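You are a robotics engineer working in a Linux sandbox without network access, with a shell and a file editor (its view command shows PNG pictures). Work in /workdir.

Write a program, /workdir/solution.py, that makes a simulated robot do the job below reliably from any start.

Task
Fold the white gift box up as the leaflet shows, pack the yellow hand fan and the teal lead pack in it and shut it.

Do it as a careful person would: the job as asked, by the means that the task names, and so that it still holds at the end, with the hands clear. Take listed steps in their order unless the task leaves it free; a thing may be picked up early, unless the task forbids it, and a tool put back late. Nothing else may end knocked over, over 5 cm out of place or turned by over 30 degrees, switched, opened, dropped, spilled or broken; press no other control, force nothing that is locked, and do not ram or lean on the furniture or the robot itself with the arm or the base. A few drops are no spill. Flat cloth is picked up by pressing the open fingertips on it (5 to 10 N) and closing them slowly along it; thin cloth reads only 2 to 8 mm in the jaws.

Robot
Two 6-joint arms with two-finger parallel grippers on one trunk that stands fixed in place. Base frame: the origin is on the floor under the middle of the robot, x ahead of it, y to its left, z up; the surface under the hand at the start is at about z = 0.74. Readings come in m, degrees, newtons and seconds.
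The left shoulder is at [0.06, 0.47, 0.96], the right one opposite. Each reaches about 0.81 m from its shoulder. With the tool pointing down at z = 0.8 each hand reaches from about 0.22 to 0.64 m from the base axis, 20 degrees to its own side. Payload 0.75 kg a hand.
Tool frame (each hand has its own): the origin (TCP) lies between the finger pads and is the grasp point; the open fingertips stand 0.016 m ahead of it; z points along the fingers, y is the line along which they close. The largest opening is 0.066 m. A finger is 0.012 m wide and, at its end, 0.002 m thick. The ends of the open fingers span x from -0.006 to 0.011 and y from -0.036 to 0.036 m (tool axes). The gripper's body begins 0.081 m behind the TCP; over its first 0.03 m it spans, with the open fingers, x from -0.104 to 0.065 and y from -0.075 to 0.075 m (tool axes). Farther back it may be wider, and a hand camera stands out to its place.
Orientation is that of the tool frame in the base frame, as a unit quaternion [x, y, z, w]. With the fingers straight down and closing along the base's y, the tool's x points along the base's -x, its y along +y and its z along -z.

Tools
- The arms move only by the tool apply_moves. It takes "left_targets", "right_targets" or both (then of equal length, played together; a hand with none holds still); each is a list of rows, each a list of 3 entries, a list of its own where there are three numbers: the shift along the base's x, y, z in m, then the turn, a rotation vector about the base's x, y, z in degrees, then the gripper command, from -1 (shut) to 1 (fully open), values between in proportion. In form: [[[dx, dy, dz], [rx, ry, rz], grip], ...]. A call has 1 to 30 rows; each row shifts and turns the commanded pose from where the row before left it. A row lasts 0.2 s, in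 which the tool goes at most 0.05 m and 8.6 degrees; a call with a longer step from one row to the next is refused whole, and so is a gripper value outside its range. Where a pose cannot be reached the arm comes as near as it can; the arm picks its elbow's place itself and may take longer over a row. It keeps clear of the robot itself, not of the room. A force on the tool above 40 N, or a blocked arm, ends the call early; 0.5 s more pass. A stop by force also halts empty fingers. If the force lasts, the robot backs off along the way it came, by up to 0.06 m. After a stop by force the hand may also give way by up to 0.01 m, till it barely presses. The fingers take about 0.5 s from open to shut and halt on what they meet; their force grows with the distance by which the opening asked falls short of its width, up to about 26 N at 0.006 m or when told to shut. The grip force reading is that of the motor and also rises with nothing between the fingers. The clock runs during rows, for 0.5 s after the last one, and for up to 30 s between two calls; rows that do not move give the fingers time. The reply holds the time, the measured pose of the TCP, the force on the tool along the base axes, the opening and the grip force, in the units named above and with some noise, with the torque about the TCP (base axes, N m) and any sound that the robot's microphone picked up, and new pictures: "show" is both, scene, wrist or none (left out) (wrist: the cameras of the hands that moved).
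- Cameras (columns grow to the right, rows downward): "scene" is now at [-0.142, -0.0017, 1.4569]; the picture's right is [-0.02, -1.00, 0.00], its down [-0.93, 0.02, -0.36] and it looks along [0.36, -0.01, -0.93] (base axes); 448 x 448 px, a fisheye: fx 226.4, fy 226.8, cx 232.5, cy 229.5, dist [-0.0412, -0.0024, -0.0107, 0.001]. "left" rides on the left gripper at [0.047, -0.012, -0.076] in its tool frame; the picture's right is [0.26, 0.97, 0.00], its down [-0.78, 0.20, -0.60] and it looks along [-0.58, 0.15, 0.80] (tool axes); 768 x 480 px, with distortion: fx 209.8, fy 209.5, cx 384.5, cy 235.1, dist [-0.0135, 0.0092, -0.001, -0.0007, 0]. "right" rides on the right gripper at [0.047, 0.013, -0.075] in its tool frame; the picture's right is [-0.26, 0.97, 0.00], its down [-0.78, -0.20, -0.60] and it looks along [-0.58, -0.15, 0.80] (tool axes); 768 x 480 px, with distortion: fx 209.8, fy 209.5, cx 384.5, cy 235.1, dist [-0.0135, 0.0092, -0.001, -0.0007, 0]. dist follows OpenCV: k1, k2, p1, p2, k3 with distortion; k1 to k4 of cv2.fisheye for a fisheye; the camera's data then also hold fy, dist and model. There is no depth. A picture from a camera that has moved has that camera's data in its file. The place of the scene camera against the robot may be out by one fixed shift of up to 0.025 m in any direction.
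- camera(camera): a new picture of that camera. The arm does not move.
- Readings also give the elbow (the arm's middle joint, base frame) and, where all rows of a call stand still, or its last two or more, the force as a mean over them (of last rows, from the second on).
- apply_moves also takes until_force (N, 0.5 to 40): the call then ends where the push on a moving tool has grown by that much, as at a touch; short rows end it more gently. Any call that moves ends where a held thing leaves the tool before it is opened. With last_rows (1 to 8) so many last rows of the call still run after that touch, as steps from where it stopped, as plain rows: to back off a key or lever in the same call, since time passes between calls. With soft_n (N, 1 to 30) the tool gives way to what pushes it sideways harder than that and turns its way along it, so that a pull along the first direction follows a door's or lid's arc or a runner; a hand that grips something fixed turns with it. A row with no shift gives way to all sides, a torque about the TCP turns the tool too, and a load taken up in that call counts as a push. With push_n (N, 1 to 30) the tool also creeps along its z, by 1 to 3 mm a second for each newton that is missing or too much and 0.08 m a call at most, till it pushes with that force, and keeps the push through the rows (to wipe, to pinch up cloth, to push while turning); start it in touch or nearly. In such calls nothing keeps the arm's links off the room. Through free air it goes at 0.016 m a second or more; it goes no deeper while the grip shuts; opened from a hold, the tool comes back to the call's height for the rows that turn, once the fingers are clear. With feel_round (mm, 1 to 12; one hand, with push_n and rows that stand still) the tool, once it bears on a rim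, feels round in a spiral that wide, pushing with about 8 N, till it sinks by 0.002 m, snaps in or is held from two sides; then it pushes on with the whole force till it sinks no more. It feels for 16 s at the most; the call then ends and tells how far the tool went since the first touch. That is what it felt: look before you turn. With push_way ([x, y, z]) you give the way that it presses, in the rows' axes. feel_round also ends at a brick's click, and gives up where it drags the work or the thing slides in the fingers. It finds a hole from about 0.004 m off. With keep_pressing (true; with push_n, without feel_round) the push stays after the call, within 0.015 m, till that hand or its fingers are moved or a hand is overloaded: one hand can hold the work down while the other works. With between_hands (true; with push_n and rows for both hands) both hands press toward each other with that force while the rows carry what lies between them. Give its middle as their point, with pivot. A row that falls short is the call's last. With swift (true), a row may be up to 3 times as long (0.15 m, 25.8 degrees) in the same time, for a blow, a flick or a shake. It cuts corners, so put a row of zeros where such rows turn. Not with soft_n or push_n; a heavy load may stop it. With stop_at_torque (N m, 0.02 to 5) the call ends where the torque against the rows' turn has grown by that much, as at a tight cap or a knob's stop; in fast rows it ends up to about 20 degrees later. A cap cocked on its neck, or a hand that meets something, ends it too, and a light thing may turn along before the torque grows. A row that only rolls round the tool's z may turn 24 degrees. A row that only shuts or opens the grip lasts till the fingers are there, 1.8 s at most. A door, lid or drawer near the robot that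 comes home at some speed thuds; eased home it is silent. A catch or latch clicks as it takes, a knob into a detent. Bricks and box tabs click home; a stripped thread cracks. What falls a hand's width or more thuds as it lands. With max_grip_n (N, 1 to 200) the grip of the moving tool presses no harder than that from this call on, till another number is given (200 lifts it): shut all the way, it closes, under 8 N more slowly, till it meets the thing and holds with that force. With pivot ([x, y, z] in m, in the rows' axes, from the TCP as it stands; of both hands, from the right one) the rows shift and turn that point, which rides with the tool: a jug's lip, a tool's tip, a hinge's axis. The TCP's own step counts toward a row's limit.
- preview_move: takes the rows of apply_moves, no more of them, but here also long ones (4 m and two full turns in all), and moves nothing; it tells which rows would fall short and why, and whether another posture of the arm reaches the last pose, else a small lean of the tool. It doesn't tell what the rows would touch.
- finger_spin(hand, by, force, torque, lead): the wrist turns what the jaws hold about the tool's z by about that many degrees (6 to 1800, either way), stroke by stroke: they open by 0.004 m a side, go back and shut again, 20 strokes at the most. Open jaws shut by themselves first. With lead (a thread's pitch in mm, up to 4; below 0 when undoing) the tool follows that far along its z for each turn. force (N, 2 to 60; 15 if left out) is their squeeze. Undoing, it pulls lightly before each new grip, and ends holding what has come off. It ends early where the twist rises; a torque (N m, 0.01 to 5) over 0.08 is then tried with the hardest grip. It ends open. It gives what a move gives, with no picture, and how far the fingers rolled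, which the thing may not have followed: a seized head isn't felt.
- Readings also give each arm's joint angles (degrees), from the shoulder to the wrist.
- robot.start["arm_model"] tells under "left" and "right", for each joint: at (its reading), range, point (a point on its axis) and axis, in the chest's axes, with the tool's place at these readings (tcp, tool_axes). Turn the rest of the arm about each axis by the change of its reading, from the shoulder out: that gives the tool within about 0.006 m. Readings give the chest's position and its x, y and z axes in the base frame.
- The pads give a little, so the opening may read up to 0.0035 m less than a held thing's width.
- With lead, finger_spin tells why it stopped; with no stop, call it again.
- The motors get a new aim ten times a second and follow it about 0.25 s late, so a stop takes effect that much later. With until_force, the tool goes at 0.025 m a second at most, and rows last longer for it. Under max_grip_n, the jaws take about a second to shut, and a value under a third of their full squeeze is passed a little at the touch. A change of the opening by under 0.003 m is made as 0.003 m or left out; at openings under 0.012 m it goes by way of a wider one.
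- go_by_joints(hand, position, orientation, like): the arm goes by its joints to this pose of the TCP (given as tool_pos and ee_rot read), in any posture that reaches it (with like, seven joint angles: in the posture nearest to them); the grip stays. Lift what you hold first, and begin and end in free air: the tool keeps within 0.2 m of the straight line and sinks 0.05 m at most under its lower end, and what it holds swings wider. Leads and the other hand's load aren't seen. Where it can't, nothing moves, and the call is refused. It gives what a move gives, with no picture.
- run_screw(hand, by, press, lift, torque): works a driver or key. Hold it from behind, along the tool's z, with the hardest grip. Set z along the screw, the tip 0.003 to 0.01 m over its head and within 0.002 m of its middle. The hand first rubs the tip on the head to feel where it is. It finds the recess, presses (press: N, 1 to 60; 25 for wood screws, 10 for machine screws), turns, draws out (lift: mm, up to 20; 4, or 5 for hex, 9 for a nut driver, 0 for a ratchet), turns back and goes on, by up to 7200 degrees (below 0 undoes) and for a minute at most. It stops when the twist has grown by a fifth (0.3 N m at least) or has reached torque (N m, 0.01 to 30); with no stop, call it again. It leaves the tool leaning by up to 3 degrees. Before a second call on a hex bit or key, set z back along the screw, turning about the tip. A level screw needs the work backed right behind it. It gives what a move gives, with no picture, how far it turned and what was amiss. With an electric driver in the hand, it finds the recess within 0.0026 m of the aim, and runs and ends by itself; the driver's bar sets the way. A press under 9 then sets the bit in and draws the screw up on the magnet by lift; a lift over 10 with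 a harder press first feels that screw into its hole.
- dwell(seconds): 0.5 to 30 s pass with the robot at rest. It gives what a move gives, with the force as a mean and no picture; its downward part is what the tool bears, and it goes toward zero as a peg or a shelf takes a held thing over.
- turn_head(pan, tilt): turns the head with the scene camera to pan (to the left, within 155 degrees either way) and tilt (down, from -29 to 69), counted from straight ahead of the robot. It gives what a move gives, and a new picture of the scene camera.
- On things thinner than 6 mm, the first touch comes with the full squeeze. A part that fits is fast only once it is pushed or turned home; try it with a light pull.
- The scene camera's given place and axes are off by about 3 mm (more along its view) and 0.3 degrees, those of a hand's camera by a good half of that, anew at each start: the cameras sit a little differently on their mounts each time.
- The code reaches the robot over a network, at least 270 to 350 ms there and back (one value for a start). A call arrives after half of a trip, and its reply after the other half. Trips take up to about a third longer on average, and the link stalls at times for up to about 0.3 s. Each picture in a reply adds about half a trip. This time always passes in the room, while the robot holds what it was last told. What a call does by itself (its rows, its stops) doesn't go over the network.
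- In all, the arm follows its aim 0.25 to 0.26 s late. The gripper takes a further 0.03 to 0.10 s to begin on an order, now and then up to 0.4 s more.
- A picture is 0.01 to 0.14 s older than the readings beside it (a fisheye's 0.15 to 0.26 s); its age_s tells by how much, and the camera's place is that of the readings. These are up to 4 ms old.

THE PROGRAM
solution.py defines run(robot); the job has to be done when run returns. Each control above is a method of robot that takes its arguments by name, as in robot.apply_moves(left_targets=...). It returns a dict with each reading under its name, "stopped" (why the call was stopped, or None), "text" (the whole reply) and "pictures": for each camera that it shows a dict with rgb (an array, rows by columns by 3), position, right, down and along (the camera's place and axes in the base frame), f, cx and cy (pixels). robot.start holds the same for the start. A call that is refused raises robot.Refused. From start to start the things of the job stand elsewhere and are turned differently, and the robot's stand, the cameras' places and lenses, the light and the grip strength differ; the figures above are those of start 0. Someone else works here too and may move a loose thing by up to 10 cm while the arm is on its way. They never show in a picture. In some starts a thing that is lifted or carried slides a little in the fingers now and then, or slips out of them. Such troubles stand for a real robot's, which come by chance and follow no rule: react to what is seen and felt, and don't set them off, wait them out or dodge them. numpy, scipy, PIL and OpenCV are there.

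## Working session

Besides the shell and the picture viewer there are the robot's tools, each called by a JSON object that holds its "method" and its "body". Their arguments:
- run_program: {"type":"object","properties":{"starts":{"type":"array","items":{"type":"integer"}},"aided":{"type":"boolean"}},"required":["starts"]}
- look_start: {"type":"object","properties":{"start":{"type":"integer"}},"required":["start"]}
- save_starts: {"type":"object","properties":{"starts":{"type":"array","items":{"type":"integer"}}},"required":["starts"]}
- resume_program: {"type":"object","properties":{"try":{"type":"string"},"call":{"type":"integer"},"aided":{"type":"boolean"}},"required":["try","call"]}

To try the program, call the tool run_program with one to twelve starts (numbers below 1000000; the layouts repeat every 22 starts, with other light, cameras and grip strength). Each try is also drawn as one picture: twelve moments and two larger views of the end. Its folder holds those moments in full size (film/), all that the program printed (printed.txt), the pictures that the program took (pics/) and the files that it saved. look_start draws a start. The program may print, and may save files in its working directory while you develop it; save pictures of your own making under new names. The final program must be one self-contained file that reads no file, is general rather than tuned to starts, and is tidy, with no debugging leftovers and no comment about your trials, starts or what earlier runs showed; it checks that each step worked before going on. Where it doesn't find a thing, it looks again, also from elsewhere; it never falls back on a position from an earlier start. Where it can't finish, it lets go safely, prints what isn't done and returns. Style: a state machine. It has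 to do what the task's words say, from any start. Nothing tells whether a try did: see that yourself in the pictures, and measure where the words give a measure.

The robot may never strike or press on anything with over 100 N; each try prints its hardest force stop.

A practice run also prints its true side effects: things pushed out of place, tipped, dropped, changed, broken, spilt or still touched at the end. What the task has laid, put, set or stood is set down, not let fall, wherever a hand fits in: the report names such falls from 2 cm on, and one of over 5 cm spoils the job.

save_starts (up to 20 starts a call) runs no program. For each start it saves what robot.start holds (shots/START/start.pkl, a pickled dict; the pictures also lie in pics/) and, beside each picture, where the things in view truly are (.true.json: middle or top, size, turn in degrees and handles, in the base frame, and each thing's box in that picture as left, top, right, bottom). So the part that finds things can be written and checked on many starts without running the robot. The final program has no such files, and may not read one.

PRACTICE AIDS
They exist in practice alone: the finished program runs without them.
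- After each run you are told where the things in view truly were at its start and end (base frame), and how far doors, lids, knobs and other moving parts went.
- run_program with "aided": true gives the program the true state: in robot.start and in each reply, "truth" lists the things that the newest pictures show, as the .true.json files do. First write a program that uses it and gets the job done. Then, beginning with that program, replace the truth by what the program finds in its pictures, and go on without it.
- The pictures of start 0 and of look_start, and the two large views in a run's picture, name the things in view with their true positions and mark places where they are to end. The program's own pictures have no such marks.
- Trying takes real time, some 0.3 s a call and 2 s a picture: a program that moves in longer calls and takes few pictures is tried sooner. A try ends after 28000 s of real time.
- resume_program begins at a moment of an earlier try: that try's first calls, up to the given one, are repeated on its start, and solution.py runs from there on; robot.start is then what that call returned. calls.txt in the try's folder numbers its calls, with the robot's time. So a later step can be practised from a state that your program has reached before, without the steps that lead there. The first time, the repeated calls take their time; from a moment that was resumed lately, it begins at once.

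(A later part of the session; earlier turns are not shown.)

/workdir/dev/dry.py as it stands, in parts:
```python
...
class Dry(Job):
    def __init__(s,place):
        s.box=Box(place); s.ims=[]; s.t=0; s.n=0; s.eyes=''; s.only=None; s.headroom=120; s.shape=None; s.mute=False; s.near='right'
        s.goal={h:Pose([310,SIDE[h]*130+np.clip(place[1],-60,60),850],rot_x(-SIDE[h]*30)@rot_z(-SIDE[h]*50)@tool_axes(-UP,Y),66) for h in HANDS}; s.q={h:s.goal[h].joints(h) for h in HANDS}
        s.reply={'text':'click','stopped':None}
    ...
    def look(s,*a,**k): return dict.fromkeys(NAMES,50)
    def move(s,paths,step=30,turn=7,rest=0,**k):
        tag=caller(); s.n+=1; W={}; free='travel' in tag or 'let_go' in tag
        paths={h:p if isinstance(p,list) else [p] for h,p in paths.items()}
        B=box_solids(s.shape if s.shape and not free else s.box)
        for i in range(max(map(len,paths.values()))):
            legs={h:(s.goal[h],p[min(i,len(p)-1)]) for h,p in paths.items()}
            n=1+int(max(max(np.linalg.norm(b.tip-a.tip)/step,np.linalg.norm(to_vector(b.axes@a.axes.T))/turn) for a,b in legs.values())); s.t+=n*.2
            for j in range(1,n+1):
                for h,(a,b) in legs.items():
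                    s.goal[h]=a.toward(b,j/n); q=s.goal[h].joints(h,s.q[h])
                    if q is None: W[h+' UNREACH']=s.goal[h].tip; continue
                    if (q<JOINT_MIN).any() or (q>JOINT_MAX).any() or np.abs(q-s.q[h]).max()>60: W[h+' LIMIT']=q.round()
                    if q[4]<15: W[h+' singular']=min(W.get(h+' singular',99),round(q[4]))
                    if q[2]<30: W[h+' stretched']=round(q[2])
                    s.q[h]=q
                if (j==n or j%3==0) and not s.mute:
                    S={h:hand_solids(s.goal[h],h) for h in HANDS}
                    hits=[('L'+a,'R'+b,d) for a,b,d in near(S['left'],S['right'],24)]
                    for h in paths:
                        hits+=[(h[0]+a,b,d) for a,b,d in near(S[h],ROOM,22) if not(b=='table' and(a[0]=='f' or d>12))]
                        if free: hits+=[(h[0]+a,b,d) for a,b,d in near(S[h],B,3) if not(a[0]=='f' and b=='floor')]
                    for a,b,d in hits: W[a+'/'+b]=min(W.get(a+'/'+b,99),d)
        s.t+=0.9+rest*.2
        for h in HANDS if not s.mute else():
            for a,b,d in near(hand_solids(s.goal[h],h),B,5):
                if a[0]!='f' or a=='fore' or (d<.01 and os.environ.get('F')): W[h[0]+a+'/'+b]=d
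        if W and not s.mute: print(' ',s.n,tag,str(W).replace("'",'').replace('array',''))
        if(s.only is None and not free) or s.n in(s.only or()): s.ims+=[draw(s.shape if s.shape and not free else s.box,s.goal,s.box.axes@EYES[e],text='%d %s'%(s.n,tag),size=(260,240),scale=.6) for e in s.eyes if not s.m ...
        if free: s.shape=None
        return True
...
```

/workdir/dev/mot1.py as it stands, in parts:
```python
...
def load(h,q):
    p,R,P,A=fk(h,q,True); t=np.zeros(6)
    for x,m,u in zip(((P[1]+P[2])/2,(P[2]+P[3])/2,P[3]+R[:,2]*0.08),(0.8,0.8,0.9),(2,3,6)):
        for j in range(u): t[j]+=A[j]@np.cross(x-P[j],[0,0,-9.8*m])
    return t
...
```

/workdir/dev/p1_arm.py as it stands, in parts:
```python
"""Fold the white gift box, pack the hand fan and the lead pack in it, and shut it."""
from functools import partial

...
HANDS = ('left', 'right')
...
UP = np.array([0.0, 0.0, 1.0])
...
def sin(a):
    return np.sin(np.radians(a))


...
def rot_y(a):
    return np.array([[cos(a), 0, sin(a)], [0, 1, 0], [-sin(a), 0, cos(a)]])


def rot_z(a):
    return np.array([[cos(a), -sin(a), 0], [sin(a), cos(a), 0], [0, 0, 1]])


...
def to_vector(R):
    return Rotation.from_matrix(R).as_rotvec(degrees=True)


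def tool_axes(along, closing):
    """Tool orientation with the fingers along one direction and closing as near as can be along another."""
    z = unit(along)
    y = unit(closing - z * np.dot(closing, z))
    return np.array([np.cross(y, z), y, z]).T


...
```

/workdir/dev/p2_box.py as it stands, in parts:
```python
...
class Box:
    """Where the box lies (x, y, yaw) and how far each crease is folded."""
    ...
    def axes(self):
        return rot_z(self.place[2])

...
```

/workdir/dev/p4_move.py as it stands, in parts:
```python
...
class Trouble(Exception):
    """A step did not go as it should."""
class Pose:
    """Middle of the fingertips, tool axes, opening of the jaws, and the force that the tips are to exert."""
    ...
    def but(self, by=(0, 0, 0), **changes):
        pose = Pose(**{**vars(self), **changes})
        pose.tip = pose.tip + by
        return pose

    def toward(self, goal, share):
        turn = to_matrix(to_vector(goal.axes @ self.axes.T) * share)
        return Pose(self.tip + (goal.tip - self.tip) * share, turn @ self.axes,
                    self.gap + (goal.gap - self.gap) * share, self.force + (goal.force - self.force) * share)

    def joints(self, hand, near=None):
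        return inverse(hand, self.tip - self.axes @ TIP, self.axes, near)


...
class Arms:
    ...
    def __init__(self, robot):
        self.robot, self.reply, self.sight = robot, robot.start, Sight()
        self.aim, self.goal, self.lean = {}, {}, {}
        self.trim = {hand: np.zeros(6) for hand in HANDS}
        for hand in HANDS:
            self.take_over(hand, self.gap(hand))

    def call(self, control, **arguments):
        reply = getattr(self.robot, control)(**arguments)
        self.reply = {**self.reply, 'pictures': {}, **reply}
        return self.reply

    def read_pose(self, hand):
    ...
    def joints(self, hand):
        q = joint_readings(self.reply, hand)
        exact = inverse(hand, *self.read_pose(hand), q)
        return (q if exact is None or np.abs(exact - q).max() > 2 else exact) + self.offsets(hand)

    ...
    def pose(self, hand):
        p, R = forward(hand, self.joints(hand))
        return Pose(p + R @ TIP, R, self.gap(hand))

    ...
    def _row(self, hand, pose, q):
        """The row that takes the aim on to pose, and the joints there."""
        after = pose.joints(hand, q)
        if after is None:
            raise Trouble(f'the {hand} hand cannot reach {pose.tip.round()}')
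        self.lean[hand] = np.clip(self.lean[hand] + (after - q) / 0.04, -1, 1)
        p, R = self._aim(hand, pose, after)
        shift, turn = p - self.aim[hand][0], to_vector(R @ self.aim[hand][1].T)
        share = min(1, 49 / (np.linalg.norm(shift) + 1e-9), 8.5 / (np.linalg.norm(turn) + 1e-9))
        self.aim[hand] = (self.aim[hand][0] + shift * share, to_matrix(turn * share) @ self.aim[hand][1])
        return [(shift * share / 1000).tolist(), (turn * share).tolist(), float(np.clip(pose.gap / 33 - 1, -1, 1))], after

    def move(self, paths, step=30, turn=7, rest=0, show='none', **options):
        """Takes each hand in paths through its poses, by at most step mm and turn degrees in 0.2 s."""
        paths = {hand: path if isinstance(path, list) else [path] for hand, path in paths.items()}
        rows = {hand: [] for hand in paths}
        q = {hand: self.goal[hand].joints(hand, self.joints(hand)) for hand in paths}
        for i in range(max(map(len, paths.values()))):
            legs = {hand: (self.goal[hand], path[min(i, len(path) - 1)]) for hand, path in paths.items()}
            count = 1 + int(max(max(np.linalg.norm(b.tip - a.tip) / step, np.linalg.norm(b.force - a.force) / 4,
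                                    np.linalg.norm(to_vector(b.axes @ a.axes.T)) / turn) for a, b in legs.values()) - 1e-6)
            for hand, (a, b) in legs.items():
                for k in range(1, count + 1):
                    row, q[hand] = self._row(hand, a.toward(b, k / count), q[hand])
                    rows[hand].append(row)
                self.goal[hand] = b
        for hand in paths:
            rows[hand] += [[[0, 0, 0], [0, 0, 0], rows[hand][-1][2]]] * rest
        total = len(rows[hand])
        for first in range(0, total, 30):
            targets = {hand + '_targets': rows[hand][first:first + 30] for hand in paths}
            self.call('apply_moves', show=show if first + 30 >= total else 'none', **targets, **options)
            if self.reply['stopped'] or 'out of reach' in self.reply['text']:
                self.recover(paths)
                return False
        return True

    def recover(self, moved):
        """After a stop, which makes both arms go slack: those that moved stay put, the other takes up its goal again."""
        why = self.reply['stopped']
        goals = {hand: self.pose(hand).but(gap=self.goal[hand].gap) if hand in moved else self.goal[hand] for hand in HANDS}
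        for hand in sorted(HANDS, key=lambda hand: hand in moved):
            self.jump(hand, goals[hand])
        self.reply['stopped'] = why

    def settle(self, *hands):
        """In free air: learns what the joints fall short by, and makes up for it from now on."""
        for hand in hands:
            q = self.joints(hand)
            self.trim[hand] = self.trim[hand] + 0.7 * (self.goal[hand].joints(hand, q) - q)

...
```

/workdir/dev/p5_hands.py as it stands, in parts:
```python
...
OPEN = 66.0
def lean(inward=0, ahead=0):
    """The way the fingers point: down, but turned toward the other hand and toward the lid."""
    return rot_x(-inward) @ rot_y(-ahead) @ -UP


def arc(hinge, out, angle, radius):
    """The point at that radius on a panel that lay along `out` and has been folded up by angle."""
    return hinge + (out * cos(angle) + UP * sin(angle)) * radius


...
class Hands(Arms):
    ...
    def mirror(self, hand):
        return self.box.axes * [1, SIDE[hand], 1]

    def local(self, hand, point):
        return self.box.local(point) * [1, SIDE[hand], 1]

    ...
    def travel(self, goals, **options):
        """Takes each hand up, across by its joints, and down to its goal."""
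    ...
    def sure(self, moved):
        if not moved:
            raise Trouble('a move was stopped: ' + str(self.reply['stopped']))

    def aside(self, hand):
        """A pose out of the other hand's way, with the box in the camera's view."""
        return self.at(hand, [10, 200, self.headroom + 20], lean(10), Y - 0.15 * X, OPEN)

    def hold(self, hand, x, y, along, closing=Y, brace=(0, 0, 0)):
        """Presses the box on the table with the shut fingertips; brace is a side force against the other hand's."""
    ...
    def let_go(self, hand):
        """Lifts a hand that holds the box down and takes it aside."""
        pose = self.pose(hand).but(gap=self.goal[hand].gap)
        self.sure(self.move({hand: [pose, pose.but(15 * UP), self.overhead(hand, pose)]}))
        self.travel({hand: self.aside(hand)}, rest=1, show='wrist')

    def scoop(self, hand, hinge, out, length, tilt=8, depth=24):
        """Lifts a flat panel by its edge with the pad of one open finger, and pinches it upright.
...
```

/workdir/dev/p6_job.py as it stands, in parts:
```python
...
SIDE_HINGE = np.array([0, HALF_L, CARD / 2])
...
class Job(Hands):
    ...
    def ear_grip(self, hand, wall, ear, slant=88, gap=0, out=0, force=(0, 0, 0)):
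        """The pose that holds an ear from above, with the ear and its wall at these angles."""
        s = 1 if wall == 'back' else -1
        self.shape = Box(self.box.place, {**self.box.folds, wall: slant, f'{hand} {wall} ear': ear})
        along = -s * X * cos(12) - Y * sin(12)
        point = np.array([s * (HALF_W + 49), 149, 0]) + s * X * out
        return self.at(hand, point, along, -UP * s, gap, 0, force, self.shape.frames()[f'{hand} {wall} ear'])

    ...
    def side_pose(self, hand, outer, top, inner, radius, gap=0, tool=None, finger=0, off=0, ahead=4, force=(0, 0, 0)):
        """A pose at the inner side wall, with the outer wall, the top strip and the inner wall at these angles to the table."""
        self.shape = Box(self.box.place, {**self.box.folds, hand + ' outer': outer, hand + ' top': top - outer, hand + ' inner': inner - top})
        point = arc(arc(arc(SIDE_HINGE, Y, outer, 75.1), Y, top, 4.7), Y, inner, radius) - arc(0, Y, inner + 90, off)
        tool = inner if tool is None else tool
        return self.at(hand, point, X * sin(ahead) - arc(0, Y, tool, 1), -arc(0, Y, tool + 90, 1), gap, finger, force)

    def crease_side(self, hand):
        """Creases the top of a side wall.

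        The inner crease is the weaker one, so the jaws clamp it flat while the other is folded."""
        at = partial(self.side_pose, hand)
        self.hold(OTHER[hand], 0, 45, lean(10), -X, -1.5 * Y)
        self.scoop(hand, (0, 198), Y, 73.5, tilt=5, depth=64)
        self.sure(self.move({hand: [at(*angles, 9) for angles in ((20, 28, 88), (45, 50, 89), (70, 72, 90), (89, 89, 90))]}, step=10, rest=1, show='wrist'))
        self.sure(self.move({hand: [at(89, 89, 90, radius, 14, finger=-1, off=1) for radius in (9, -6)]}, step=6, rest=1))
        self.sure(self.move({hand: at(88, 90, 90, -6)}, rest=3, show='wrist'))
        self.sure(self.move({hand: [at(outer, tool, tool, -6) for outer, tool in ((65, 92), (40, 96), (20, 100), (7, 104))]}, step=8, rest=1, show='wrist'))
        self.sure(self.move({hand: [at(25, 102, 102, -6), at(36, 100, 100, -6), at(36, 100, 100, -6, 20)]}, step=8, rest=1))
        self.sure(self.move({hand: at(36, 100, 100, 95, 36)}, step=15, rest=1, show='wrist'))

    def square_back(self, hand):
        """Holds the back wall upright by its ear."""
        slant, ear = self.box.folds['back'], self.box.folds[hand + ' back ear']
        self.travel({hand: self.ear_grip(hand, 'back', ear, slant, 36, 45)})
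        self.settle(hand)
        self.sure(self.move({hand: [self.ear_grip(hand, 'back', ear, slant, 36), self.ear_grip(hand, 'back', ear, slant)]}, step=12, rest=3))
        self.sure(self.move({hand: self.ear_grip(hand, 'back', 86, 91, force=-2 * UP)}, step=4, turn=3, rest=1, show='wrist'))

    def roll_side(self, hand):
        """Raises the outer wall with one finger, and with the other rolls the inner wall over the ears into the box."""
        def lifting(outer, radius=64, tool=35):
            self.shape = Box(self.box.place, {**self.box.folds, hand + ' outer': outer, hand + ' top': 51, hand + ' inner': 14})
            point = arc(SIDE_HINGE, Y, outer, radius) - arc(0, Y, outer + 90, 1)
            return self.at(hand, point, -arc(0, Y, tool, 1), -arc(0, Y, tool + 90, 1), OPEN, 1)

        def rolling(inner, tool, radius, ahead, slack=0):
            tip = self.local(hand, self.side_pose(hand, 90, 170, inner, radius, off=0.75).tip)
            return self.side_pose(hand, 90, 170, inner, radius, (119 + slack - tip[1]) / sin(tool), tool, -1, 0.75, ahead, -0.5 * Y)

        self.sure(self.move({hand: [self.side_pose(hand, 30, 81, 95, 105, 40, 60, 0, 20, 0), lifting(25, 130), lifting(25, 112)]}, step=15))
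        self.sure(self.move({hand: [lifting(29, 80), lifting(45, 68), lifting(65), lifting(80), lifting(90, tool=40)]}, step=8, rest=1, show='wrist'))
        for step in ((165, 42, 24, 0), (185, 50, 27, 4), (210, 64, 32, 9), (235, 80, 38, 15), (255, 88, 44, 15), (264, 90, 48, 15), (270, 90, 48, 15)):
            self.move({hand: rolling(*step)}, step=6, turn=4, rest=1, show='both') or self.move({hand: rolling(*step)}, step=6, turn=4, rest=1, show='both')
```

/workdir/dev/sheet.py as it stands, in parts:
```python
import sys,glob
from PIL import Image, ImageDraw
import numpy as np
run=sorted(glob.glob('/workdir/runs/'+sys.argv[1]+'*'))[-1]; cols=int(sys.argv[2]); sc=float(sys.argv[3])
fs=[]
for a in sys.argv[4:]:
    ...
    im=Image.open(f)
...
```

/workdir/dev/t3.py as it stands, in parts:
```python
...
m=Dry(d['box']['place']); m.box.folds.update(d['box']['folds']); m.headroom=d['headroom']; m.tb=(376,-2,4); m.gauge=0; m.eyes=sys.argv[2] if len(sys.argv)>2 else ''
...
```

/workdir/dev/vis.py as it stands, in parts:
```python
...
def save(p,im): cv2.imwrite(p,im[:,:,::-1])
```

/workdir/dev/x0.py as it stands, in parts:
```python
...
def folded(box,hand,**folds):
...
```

```bash
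cd /workdir
python3 - <<'EOF'
s=open('dev/p4_move.py').read()
a=s.index("    def move(self, paths"); b=s.index("    def recover(self")
s=s[:a]+'''    def _steps(self, paths, step, turn):
        """The poses of each hand from row to row."""
        paths = {hand: [self.goal[hand]] + (path if isinstance(path, list) else [path]) for hand, path in paths.items()}
        steps = []
        for i in range(1, max(map(len, paths.values()))):
            legs = {hand: (path[min(i, len(path)) - 1], path[min(i, len(path) - 1)]) for hand, path in paths.items()}
            count = 1 + int(max(max(np.linalg.norm(b.tip - a.tip) / step, np.linalg.norm(b.force - a.force) / 4,
                                    np.linalg.norm(to_vector(b.axes @ a.axes.T)) / turn) for a, b in legs.values()) - 1e-6)
            steps += [{hand: a.toward(b, k / count) for hand, (a, b) in legs.items()} for k in range(1, count + 1)]
        return steps

    def move(self, paths, step=30, turn=7, rest=0, show='none', sliding=False, **options):
        """Takes each hand in paths through its poses, by at most step mm and turn degrees in 0.2 s.

        Tells whether it got through. With sliding, card may slip out of the jaws on the way."""
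        steps = self._steps(paths, step, turn)
        steps += steps[-1:] * rest
        while steps:
            targets = {}
            for hand in paths:
                q, targets[hand + '_targets'] = self.goal[hand].joints(hand, self.joints(hand)), []
                for poses in steps[:30]:
                    row, q = self._row(hand, poses[hand], q)
                    targets[hand + '_targets'].append(row)
                    self.goal[hand] = poses[hand]
            self.call('apply_moves', show=show if len(steps) <= 30 else 'none', **targets, **options)
            why = self.reply['stopped'] or ''
            if why or 'out of reach' in self.reply['text']:
                self.recover(paths)
                if not (sliding and 'left the tool' in why):
                    return False
                steps = steps[min(int(re.search(r'row (\\d+)', why).group(1)), len(steps) - 1):]
            else:
                steps = steps[30:]
        return True

'''+s[b:]
s=s.replace("""        self.reply = {**self.reply, 'pictures': {}, **reply}
""","""        self.reply = {**self.reply, 'pictures': {}, **reply}
        self.clicks += sum(line.count('click') for line in reply['text'].splitlines() if line.startswith('heard'))
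""").replace("self.aim, self.goal, self.lean = {}, {}, {}","self.aim, self.goal, self.lean, self.clicks = {}, {}, {}, 0")
s=s.replace("""        share = min(1, 49 /""","""        if np.linalg.norm(shift) + np.linalg.norm(turn) < 1e-6:
            shift, turn = np.zeros(3), np.zeros(3)
        share = min(1, 49 /""")
open('dev/p4_move.py','w').write(s)
s=open('dev/p1_arm.py').read()
s=s.replace("from functools import partial","import re\nfrom functools import partial")
open('dev/p1_arm.py','w').write(s)
s=open('dev/p6_job.py').read()
a=s.index("    def crease_side(self")
s=s[:a]+'''    def crease_side(self, hand):
        """Creases the top of a side wall.

        The inner crease is the weaker one, so the jaws clamp it flat while the other is folded."""
        at = partial(self.side_pose, hand)
        self.scoop(hand, (0, 198), Y, 73.5, tilt=5, depth=64)
        self.sure(self.move({hand: [at(*angles, 9) for angles in ((20, 28, 88), (45, 50, 89), (70, 72, 90), (89, 89, 90))]}, step=10, rest=1, show='wrist'))
        self.sure(self.move({hand: [at(89, 89, 90, radius, 14, finger=-1, off=1) for radius in (9, -6)]}, step=6, rest=1))
        self.sure(self.move({hand: at(88, 90, 90, -6)}, rest=3, show='wrist'))
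        self.sure(self.move({hand: [at(outer, tool, tool, -6) for outer, tool in ((65, 92), (40, 96), (20, 100), (7, 104))]}, step=8, rest=1, show='wrist'))
        self.sure(self.move({hand: [at(outer, tool, tool, -6) for outer, tool in ((25, 104), (42, 107), (58, 114), (42, 106))] + [at(42, 106, 106, -6, 20)]}, step=8, rest=1, show='wrist'))
        self.sure(self.move({hand: at(38, 104, 100, 95, 36)}, step=15, rest=1, show='wrist'))

    def square_back(self, hand):
        """Holds the back wall upright, and the box down, by an ear."""
        slant, ear = self.box.folds['back'], self.box.folds[hand + ' back ear']
        self.travel({hand: self.ear_grip(hand, 'back', ear, slant, 36, 45)})
        self.settle(hand)
        self.sure(self.move({hand: [self.ear_grip(hand, 'back', ear, slant, 36), self.ear_grip(hand, 'back', ear, slant)]}, step=12, rest=3))
        self.sure(self.move({hand: self.ear_grip(hand, 'back', 86, 91, force=-2 * UP)}, step=4, turn=3, rest=1, show='wrist'))
        self.sure(self.move({hand: self.pose(hand).but(gap=0, force=self.mirror(hand) @ (-1.5 * Y - 13 * UP))}, rest=1, show='wrist'))

    def roll_side(self, hand):
        """Raises the outer wall with one finger, and with the other rolls the inner wall over the ears into the box."""
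        def lifting(outer, radius=64, tool=35):
            self.shape = Box(self.box.place, {**self.box.folds, hand + ' outer': max(outer, 30), hand + ' top': 51, hand + ' inner': 14})
            point = arc(SIDE_HINGE, Y, outer, radius) - arc(0, Y, outer + 90, 1)
            return self.at(hand, point, -arc(0, Y, tool, 1), -arc(0, Y, tool + 90, 1), OPEN, 1)

        def rolling(inner, tool, radius, ahead):
            tip = self.local(hand, self.side_pose(hand, 90, 170, inner, radius, off=0.75).tip)
            return self.side_pose(hand, 90, 170, inner, radius, (119 - tip[1]) / sin(tool), tool, -1, 0.75, ahead, -0.5 * Y)

        self.sure(self.move({hand: [self.side_pose(hand, 30, 81, 95, 105, 40, 60, 0, 25, 0), lifting(22, 140), lifting(12, 115)]}, step=20, show='wrist'))
        self.sure(self.move({hand: [lifting(17, 72), lifting(42, 66), lifting(65), lifting(80), lifting(90, tool=40)]}, step=8, rest=1, show='wrist'))
        for step in ((165, 42, 24, 0), (185, 50, 27, 4), (210, 64, 32, 9), (235, 80, 36, 15), (252, 88, 38, 15), (261, 90, 38, 15)):
            self.sure(self.move({hand: rolling(*step)}, step=6, turn=4, rest=1, show='both', sliding=True))

    def seat_side(self, hand):
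        """Squeezes the double wall lightly and wipes down along it, till its tabs click into the floor."""
        def straddle(z, gap, down=0):
            return self.at(hand, [0, 116, z], lean(0, 15), Y, gap, 0, -down * UP)

        clicks = self.clicks
        for grip in (12, 16, 20):
            self.sure(self.move({hand: straddle(42, 14)}, sliding=True, show='both'))
            self.sure(self.move({hand: straddle(42, 0)}, rest=6, sliding=True, max_grip_n=grip, show='both'))
            self.move({hand: [straddle(42, 0, grip), straddle(28, 0, grip)]}, step=3, rest=1, sliding=True, show='both')
            self.sure(self.move({hand: self.pose(hand).but(gap=15)}, rest=2, sliding=True, max_grip_n=200, show='both'))
            if self.clicks > clicks:
                return self.sure(self.move({hand: straddle(110, 20)}, step=15, show='both'))
        raise Trouble(f'the {hand} side wall did not click')
'''
open('dev/p6_job.py','w').write(s)
EOF
cat > dev/b7.py <<'EOF'
def body(m):
    h='right'; o='left'; m.quiet=False
    m.move({h:m.pose(h).but(gap=22)},rest=2); m.move({h:m.goal[h].but(50*UP),o:m.goal[o].but(100*UP)})
    m.travel({k:m.aside(k) for k in HANDS},rest=1,show='wrist')
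    m.box.folds.update({'front':90,'back':90,'left outer':90,'left top':90,'left inner':90,'left front ear':90,'left back ear':90})
    m.look(HANDS,{'lid':8,'right back ear':8,'right front ear':8})
    m.hold(o, 0, 45, lean(10), -X, -1.5 * Y)
    m.crease_side(h); m.roll_side(h); m.seat_side(h); m.let_go(o)
    m.travel({k:m.aside(k) for k in HANDS},rest=1,show='both')
    m.box.folds.update({'right outer':90,'right top':90,'right inner':90,'right front ear':90,'right back ear':90})
    m.look(HANDS,{'lid':8,'right wing':8,'left wing':8,'flap':8})
EOF
sed -i 's/s.box=Box(place); s.ims=\[\];/s.box=Box(place); s.clicks=0; s.ims=[];/; s/tag=caller(); s.n+=1;/tag=caller(); s.n+=1; s.clicks+=1;/' dev/dry.py
./mr b7 053_start2 144 && timeout 100 python3 dev/t3.py b7
```

```text
 392.0
```

{"method": "resume_program", "body": {"try": "053_start2", "call": 144, "aided": true}}

```text
start 2: the program ran to its end; ended at 481 s after 32 calls; force stops 0; side effects: none; picture: runs/057_start2/film.png
truly, at the start (base frame, m): white gift box middle [0.312, 0.018, 0.741], turned -86.0 degrees; yellow hand fan middle [0.448, 0.446, 0.774], turned -15.0 degrees; white gift box inside top [0.316, 0.018, 0.742], turned -86.0 degrees; teal lead pack middle [0.44, -0.285, 0.751], turned -155.0 degrees; white gift box left back ear middle [0.393, 0.163, 0.741], turned to 0.0 degrees (shut 90.0, open 0.0); white gift box left lid wing middle [0.484, 0.167, 0.741], turned to 0.0 degrees (shut 90.0, open 0.0); white gift box left inner wall middle [0.298, 0.253, 0.741], turned to 0.0 degrees (shut 90.0, open 0.0); white gift box right outer wall middle [0.322, -0.138, 0.741], turned to -0.0 degrees (shut 90.0, open 0.0); white gift box right back ear middle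 [0.41, -0.116, 0.741], turned to 0.0 degrees (shut 90.0, open 0.0); white gift box left wall top middle [0.3, 0.214, 0.741], turned to 0.0 degrees (shut 90.0, open 0.0); white gift box back wall middle [0.403, 0.024, 0.741], turned to -0.0 degrees (shut 90.0, open 0.0); white gift box right wall top middle [0.324, -0.177, 0.741], turned to 0.0 degrees (shut 90.0, open 0.0); white gift box left outer wall middle [0.303, 0.174, 0.741], turned to -0.0 degrees (shut 90.0, open 0.0); white gift box right front ear middle [0.232, -0.127, 0.741], turned to -0.0 degrees (shut 90.0, open 0.0); white gift box front wall middle [0.222, 0.013, 0.741], turned to -0.0 degrees (shut 90.0, open 0.0); white gift box right inner wall middle [0.327, -0.216, 0.741], turned to 0.0 degrees (shut 90.0, open 0.0)
truly, at the end (base frame, m): white gift box middle [0.385, 0.002, 0.741], turned -89.0 degrees; yellow hand fan middle [0.448, 0.446, 0.774], turned -15.0 degrees; white gift box inside top [0.389, 0.003, 0.742], turned -89.0 degrees; teal lead pack middle [0.442, -0.288, 0.751], turned -158.0 degrees; white gift box left wall top middle [0.384, 0.119, 0.816], turned to 87.4 degrees (shut 90.0, open 0.0); white gift box right wall top middle [0.386, -0.114, 0.816], turned to 86.4 degrees (shut 90.0, open 0.0); white gift box right lid wing middle [0.492, -0.111, 0.847], turned to 80.7 degrees (shut 90.0, open 0.0); white gift box left lid wing middle [0.49, 0.114, 0.848], turned to 88.9 degrees (shut 90.0, open 0.0); white gift box left outer wall middle [0.384, 0.121, 0.779], turned to 89.6 degrees (shut 90.0, open 0.0); white gift box left inner wall middle [0.384, 0.116, 0.779], turned to 92.1 degrees (shut 90.0, open 0.0); white gift box right outer wall middle [0.386, -0.116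, 0.779], turned to 89.6 degrees (shut 90.0, open 0.0); white gift box left back ear middle [0.415, 0.119, 0.777], turned to 89.5 degrees (shut 90.0, open 0.0); white gift box right inner wall middle [0.386, -0.111, 0.779], turned to 93.0 degrees (shut 90.0, open 0.0); white gift box right back ear middle [0.417, -0.113, 0.777], turned to 89.5 degrees (shut 90.0, open 0.0); white gift box lid middle [0.493, 0.004, 0.819], turned to -85.1 degrees (shut 90.0, open 0.0); white gift box back wall middle [0.44, 0.003, 0.779], turned to 88.8 degrees (shut 90.0, open 0.0)
truly, parts that move: white gift box left back ear turns from 90 (shut) to 0 (open) degrees: 0 at the start, 0 to 89.5 on the way, 89.5 at the end; white gift box left lid wing turns from 90 (shut) to 0 (open) degrees: 0 at the start, 0 to 89.1 on the way, 88.9 at the end; white gift box left inner wall turns from 90 (shut) to 0 (open) degrees: 0 at the start, 0 to 96.7 on the way, 92.1 at the end; white gift box right outer wall turns from 90 (shut) to 0 (open) degrees: -0 at the start, -0.2 to 89.9 on the way, 89.6 at the end; white gift box right back ear turns from 90 (shut) to 0 (open) degrees: 0 at the start, 0 to 89.5 on the way, 89.5 at the end; white gift box left wall top turns from 90 (shut) to 0 (open) degrees: 0 at the start, 0 to 88 on the way, 87.4 at the end; white gift box back wall turns from 90 (shut) to 0 (open) degrees: -0 at the start, -0 to 90.8 on the way, 88.8 at the end; white gift box right wall top turns from 90 (shut) to 0 (open) degrees: 0 at the start, -3.4 to 88.2 on the way, 86.4 at the end
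#145  r e[0 0 1] | box=(386,3,1.0,0) rbe=82
#146  r e[-1  0  1] l e[ 0  1 -6] | 
  look 147 t398 [390.   1.   1.] err [-0.5 -0.6  0.5] 210 lid=-86/-85(5) rbe=81/82(15) rfe=87/85(11)
#149 hold l e[ 0  1 -1] | 
#151 scoop<crease_sid r e[-2 -2 -1] | 
  . edge [-2.4 71.8 -1.5]
#152 scoop<crease_sid r e[-2  1  0] | ri=59 rt=4
#153 scoop<crease_sid r e[ 2  2 -1] | ri=76 rt=6
#154 scoop<crease_sid r e[3 0 3] w0.8 | box=(386,4,1.0,0) ri=78 ro=3
#155 crease_sid r e[ 1  4 -3] w0.8 | box=(385,3,0.0,0) rbe=89 rfe=89 ri=8 ro=86 rt=-3
#156 crease_sid r e[2 1 0] | ri=29 ro=77 rt=-1
#157 crease_sid r e[2 2 1] w1.3 | ri=6 ro=85 rt=1
#158 crease_sid r e[ 1 -1  2] w1.3 | rbe=82 rfe=86 ri=15 ro=7 rt=84
#159 crease_sid r e[ 1 -1  1] | back=88 ri=23 ro=32 rt=44
#160 crease_sid r e[0 1 0] | 
#161 roll_side r e[-3  2 -2] | 
#162 roll_side r e[ 0  3 -2] | rbe=89 rfe=89 ri=34 ro=88
#163 roll_side r e[ 1  1 -1] | rt=46
#164 roll_side r e[-1  0  0] | ri=43 ro=90 rt=54
#165 roll_side r e[ 1  0 -2] | box=(385,3,1.0,0) ri=58 rt=66
#166 roll_side r e[-1  0 -1] | ri=70 rt=79
#167 roll_side r e[-1  0 -1] | ri=77 rt=86
#168 roll_side r e[-1 -1  0] | ri=83
#169 seat_side r e[-1 -3 -2] | ri=88 rt=83
#170 seat_side r e[ 0 -1  0] w5.7 | ri=106 rt=74
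  !! 171 None ['heard: click, click']
#171 seat_side r e[-2 -1 -1] w6.3 | ri=92 rt=88
#172 seat_side r e[0 1 0] | rt=86
#173 seat_side r e[1 2 0] | box=(385,2,1.0,0)
#174 let_go l e[ 1  0 -4] | 
  look 176 t480 [389.  -0.   0.] err [-0.5 -0.5 -0.1] 190 lid=-87/-85(6) rw=93/81(11) lw=95/89(15) flap=1/0(8)
real 127 (385, 2, 1.0, 0) back=89 front=89 lbe=90 lfe=90 li=92 lo=90 lt=87 lw=89 lid=-85 rbe=90 rfe=90 ri=93 ro=90 rt=86 rw=81
```

```bash
cd /workdir; ls runs/057_start2/pics | tail -6; python3 - <<'EOF'
import glob
from PIL import Image
import numpy as np
fs=sorted(glob.glob('/workdir/runs/057_start2/pics/*.png'))[-3:]
W=Image.new('RGB',(1400,480+0))
ims={f.split('_')[-1][:-4]:Image.open(f) for f in fs}
print(fs)
W=Image.new('RGB',(1400,900))
W.paste(ims['left'].rotate(180).resize((700,438)),(0,0)); W.paste(ims['right'].rotate(180).resize((700,438)),(700,0))
W.paste(ims['scene'].crop((112,70,352,220)).resize((720,450),Image.BICUBIC),(0,445))
W.save('v.png')
EOF
ls start0/pics; cat shots/13/pics/*scene*.true.json | head -c 100
```

```text
222_left.json
222_left.png
222_right.json
222_right.png
222_scene.json
222_scene.png
['/workdir/runs/057_start2/pics/222_left.png', '/workdir/runs/057_start2/pics/222_right.png', '/workdir/runs/057_start2/pics/222_scene.png']
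000_left.json
000_left.png
000_right.json
000_right.png
000_scene.json
000_scene.png
{"time_s": 0.0, "things": [{"name": "white gift box", "centre": [0.332, -0.047, 0.741], "size": [0.2
```

View /workdir/v.png

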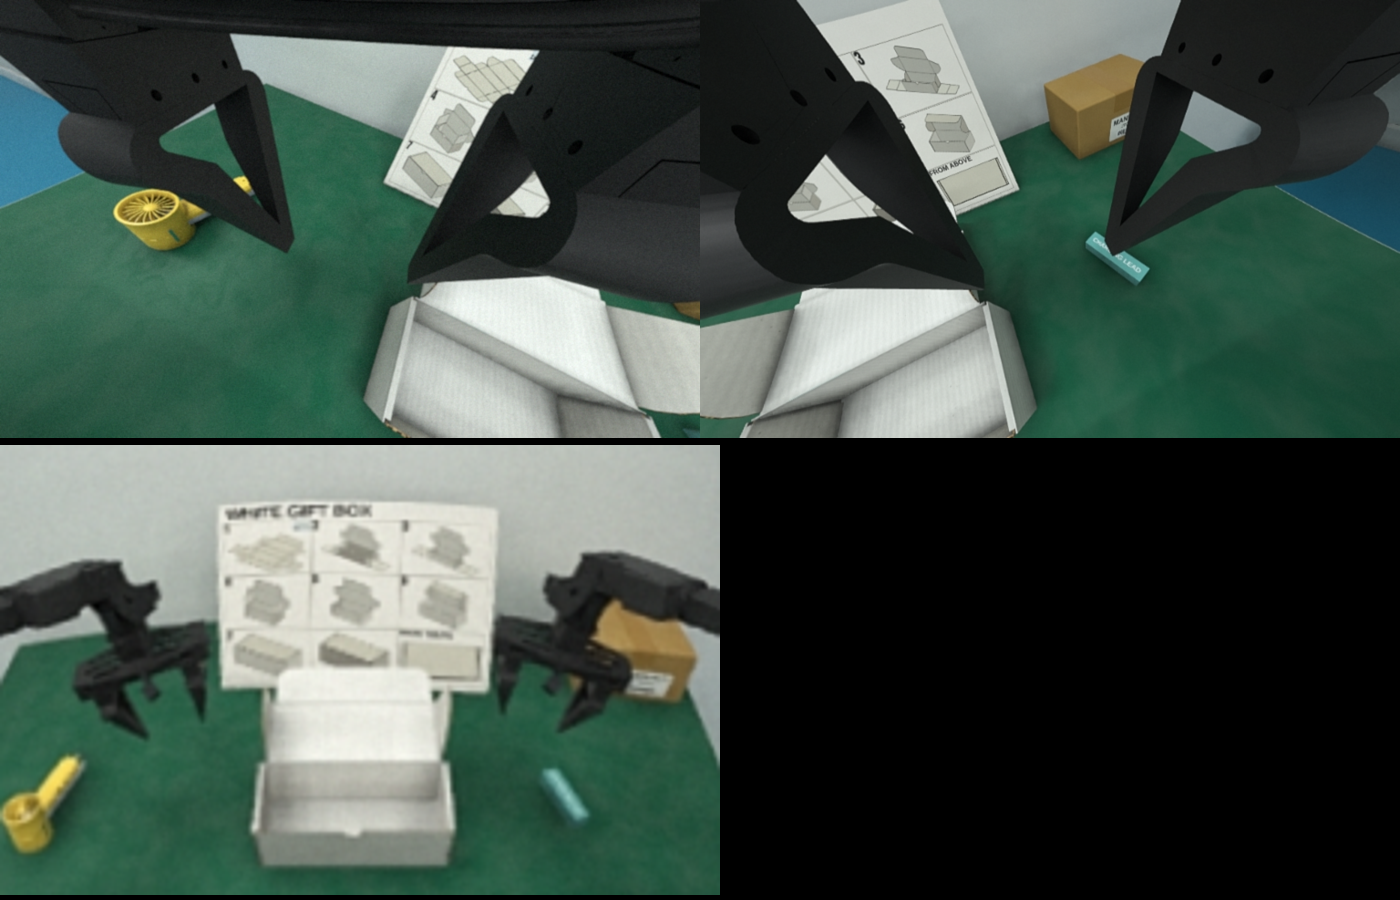

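```bash
cd /workdir && python3 - <<'EOF'
import json,glob
for s in (2,13,4):
    d={}
    for f in sorted(glob.glob(f'shots/{s}/pics/*.true.json')):
        for t in json.load(open(f))['things']:
            if 'gift box' not in t['name'] or 'inside' in t['name']: d[t['name']]=t
    for t in d.values(): print(s,t)
import pickle
for s in range(22):
    d={}
    for f in sorted(glob.glob(f'shots/{s}/pics/*.true.json')):
        for t in json.load(open(f))['things']: d[t['name']]=t
    f=d['yellow hand fan']; p=d['teal lead pack']
    print(s,f['centre'],f['yaw'],f['size'],f.get('tilt'),'|',p['centre'],p['yaw'],p['size'],[n for n in d if 'gift' not in n and 'fan' not in n and 'pack' not in n])
EOF
```

```text
2 {'name': 'yellow hand fan', 'centre': [0.448, 0.446, 0.774], 'size': [0.188, 0.06, 0.067], 'yaw': -15.0, 'tilt': 0, 'foot_top_z': [0.74, 0.807], 'box': [175, 244, 205, 270]}
2 {'name': 'white gift box inside', 'top': [0.316, 0.018, 0.742], 'size': [0.197, 0.081], 'yaw': -86.0}
2 {'name': 'teal lead pack', 'centre': [0.44, -0.285, 0.751], 'size': [0.09, 0.024, 0.022], 'yaw': -155.0, 'tilt': 0, 'foot_top_z': [0.74, 0.762], 'box': [344, 290, 362, 314]}
13 {'name': 'yellow hand fan', 'centre': [0.507, 0.245, 0.774], 'size': [0.188, 0.06, 0.067], 'yaw': -12.0, 'tilt': 0, 'foot_top_z': [0.74, 0.807], 'box': [124, 190, 145, 223]}
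13 {'name': 'white gift box inside', 'top': [0.336, -0.047, 0.742], 'size': [0.197, 0.081], 'yaw': -90.0}
13 {'name': 'teal lead pack', 'centre': [0.48, -0.331, 0.751], 'size': [0.09, 0.024, 0.022], 'yaw': 77.0, 'tilt': 0, 'foot_top_z': [0.74, 0.762], 'box': [258, 182, 281, 189]}
4 {'name': 'yellow hand fan', 'centre': [0.51, 0.328, 0.774], 'size': [0.188, 0.06, 0.067], 'yaw': 47.0, 'tilt': 0, 'foot_top_z': [0.74, 0.807], 'box': [195, 169, 220, 197]}
4 {'name': 'white gift box inside', 'top': [0.342, -0.103, 0.742], 'size': [0.197, 0.081], 'yaw': -60.0}
4 {'name': 'teal lead pack', 'centre': [0.312, -0.442, 0.751], 'size': [0.09, 0.024, 0.022], 'yaw': -11.0, 'tilt': 0, 'foot_top_z': [0.74, 0.762], 'box': [368, 251, 379, 276]}
0 [0.522, 0.285, 0.774] -55.0 [0.188, 0.06, 0.067] 0 | [0.353, -0.448, 0.751] 29.0 [0.09, 0.024, 0.022] []
1 [0.439, 0.25, 0.774] 139.0 [0.188, 0.06, 0.067] 3 | [0.326, -0.32, 0.751] -145.0 [0.09, 0.024, 0.022] []
2 [0.448, 0.446, 0.774] -15.0 [0.188, 0.06, 0.067] 0 | [0.44, -0.285, 0.751] -155.0 [0.09, 0.024, 0.022] []
3 [0.549, 0.343, 0.774] 13.0 [0.188, 0.06, 0.067] 0 | [0.421, -0.259, 0.751] 108.0 [0.09, 0.024, 0.022] []
4 [0.51, 0.328, 0.774] 47.0 [0.188, 0.06, 0.067] 0 | [0.312, -0.442, 0.751] -11.0 [0.09, 0.024, 0.022] []
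5 [0.553, 0.484, 0.774] 107.0 [0.188, 0.06, 0.067] 0 | [0.51, -0.275, 0.751] -106.0 [0.09, 0.024, 0.022] []
6 [0.428, 0.422, 0.774] 74.0 [0.188, 0.06, 0.067] 0 | [0.42, -0.283, 0.751] 80.0 [0.09, 0.024, 0.022] []
7 [0.54, 0.305, 0.774] -92.0 [0.188, 0.06, 0.067] 0 | [0.391, -0.346, 0.751] -88.0 [0.09, 0.024, 0.022] []
8 [0.388, 0.401, 0.774] 90.0 [0.188, 0.06, 0.067] 0 | [0.542, -0.295, 0.751] -152.0 [0.09, 0.024, 0.022] []
9 [0.451, 0.248, 0.774] -67.0 [0.188, 0.06, 0.067] 0 | [0.295, -0.485, 0.751] -116.0 [0.09, 0.024, 0.022] []
10 [0.339, 0.397, 0.774] 154.0 [0.188, 0.06, 0.067] 0 | [0.363, -0.354, 0.751] -33.0 [0.09, 0.024, 0.022] []
11 [0.433, 0.377, 0.774] 113.0 [0.188, 0.06, 0.067] 0 | [0.486, -0.211, 0.751] 34.0 [0.09, 0.024, 0.022] []
12 [0.437, 0.383, 0.774] 13.0 [0.188, 0.06, 0.067] 0 | [0.57, -0.195, 0.751] 61.0 [0.09, 0.024, 0.022] []
13 [0.507, 0.245, 0.774] -12.0 [0.188, 0.06, 0.067] 0 | [0.48, -0.331, 0.751] 77.0 [0.09, 0.024, 0.022] []
14 [0.25, 0.371, 0.774] 147.0 [0.188, 0.06, 0.067] 0 | [0.374, -0.389, 0.751] -11.0 [0.09, 0.024, 0.022] []
15 [0.504, 0.304, 0.774] -79.0 [0.188, 0.06, 0.067] 0 | [0.413, -0.484, 0.751] 146.0 [0.09, 0.024, 0.022] []
16 [0.38, 0.341, 0.774] -58.0 [0.188, 0.06, 0.067] 0 | [0.405, -0.329, 0.751] -14.0 [0.09, 0.024, 0.022] []
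17 [0.514, 0.338, 0.774] -45.0 [0.188, 0.06, 0.067] 0 | [0.49, -0.234, 0.751] 69.0 [0.09, 0.024, 0.022] []
18 [0.45, 0.432, 0.774] -149.0 [0.188, 0.06, 0.067] 0 | [0.424, -0.341, 0.751] 107.0 [0.09, 0.024, 0.022] []
19 [0.431, 0.339, 0.774] 126.0 [0.188, 0.06, 0.067] 0 | [0.32, -0.406, 0.751] 152.0 [0.09, 0.024, 0.022] []
20 [0.406, 0.406, 0.774] -71.0 [0.188, 0.06, 0.067] 0 | [0.278, -0.391, 0.751] -70.0 [0.09, 0.024, 0.022] []
21 [0.312, 0.425, 0.774] 110.0 [0.188, 0.06, 0.067] 0 | [0.352, -0.41, 0.751] -48.0 [0.09, 0.024, 0.022] []
```

```bash
cd /workdir && cat > dev/b7.py <<'EOF'
def body(m):
    m.quiet=False; m.headroom=120
    C={'left':(np.array([448,446,740.]),-15),'right':(np.array([442,-288,740.]),22)}
    def P(h,d,spin,tilt=0):
        c,yaw=C[h]; R=rot_z(yaw)
        return Pose(c+R@d,R@rot_z(spin)@rot_y(tilt)@tool_axes(-UP,Y),OPEN)
    for a,b in (((-20,0,130),0),((-40,0,85),0),((0,70,85),-90),((0,110,70),-90)):
        m.travel({'left':P('left',np.array(a),b),'right':P('right',np.array(a)*[1,-.5,.6],-b/2)},rest=1,show='wrist')
EOF
./mr b7 057_start2 176 && timeout 100 python3 dev/t3.py b7
```

```text
travel 480.1
```

{"method": "resume_program", "body": {"try": "057_start2", "call": 176, "aided": true}}

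```text
start 2: the program ran to its end; ended at 495 s after 4 calls; force stops 0; side effects: none; picture: runs/058_start2/film.png
truly, at the start (base frame, m): white gift box middle [0.312, 0.018, 0.741], turned -86.0 degrees; yellow hand fan middle [0.448, 0.446, 0.774], turned -15.0 degrees; white gift box inside top [0.316, 0.018, 0.742], turned -86.0 degrees; teal lead pack middle [0.44, -0.285, 0.751], turned -155.0 degrees; white gift box left back ear middle [0.393, 0.163, 0.741], turned to 0.0 degrees (shut 90.0, open 0.0); white gift box left lid wing middle [0.484, 0.167, 0.741], turned to 0.0 degrees (shut 90.0, open 0.0); white gift box left inner wall middle [0.298, 0.253, 0.741], turned to 0.0 degrees (shut 90.0, open 0.0); white gift box right outer wall middle [0.322, -0.138, 0.741], turned to -0.0 degrees (shut 90.0, open 0.0); white gift box right back ear middle [0.41, -0.116, 0.741], turned to 0.0 degrees (shut 90.0, open 0.0); white gift box left wall top middle [0.3, 0.214, 0.741], turned to 0.0 degrees (shut 90.0, open 0.0); white gift box back wall middle [0.403, 0.024, 0.741], turned to -0.0 degrees (shut 90.0, open 0.0); white gift box right wall top middle [0.324, -0.177, 0.741], turned to 0.0 degrees (shut 90.0, open 0.0); white gift box left outer wall middle [0.303, 0.174, 0.741], turned to -0.0 degrees (shut 90.0, open 0.0); white gift box right front ear middle [0.232, -0.127, 0.741], turned to -0.0 degrees (shut 90.0, open 0.0); white gift box front wall middle [0.222, 0.013, 0.741], turned to -0.0 degrees (shut 90.0, open 0.0); white gift box right inner wall middle [0.327, -0.216, 0.741], turned to 0.0 degrees (shut 90.0, open 0.0)
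truly, at the end (base frame, m): white gift box middle [0.385, 0.002, 0.741], turned -89.0 degrees; yellow hand fan middle [0.448, 0.446, 0.774], turned -15.0 degrees; white gift box inside top [0.389, 0.003, 0.742], turned -89.0 degrees; teal lead pack middle [0.442, -0.288, 0.751], turned -158.0 degrees; white gift box right back ear middle [0.417, -0.113, 0.777], turned to 89.5 degrees (shut 90.0, open 0.0); white gift box right lid wing middle [0.492, -0.111, 0.847], turned to 80.7 degrees (shut 90.0, open 0.0); white gift box right outer wall middle [0.386, -0.116, 0.779], turned to 89.6 degrees (shut 90.0, open 0.0); white gift box right wall top middle [0.386, -0.114, 0.816], turned to 86.4 degrees (shut 90.0, open 0.0); white gift box right inner wall middle [0.386, -0.111, 0.779], turned to 93.0 degrees (shut 90.0, open 0.0); manual carton middle [0.75, -0.45, 0.795], turned -88.0 degrees; white gift box back wall middle [0.44, 0.003, 0.779], turned to 88.8 degrees (shut 90.0, open 0.0); white gift box lid middle [0.493, 0.004, 0.819], turned to -85.1 degrees (shut 90.0, open 0.0); white gift box tuck flap middle [0.579, 0.004, 0.825], turned to 0.3 degrees (shut 90.0, open 0.0); white gift box front wall middle [0.331, 0.002, 0.778], turned to 89.1 degrees (shut 90.0, open 0.0); white gift box left lid wing middle [0.49, 0.114, 0.848], turned to 88.9 degrees (shut 90.0, open 0.0); white gift box left back ear middle [0.415, 0.119, 0.777], turned to 89.5 degrees (shut 90.0, open 0.0)
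truly, parts that move: white gift box left back ear turns from 90 (shut) to 0 (open) degrees: 0 at the start, 0 to 89.5 on the way, 89.5 at the end; white gift box left lid wing turns from 90 (shut) to 0 (open) degrees: 0 at the start, 0 to 89.1 on the way, 88.9 at the end; white gift box left inner wall turns from 90 (shut) to 0 (open) degrees: 0 at the start, 0 to 92.5 on the way, 92.1 at the end; white gift box right outer wall turns from 90 (shut) to 0 (open) degrees: -0 at the start, -0.1 to 89.9 on the way, 89.6 at the end; white gift box right back ear turns from 90 (shut) to 0 (open) degrees: 0 at the start, 0 to 89.5 on the way, 89.5 at the end; white gift box left wall top turns from 90 (shut) to 0 (open) degrees: 0 at the start, 0 to 87.9 on the way, 87.4 at the end; white gift box back wall turns from 90 (shut) to 0 (open) degrees: -0 at the start, -0 to 89.8 on the way, 88.8 at the end; white gift box right wall top turns from 90 (shut) to 0 (open) degrees: 0 at the start, -3.4 to 88.2 on the way, 86.4 at the end
real 14 (385, 2, 1.0, 0) back=89 front=89 lbe=90 lfe=90 li=92 lo=90 lt=87 lw=89 lid=-85 rbe=90 rfe=90 ri=93 ro=90 rt=86 rw=81
```

```bash
cd /workdir && python3 dev/sheet.py 058_start2 2 0.8 _left _right
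```

```text
10
```

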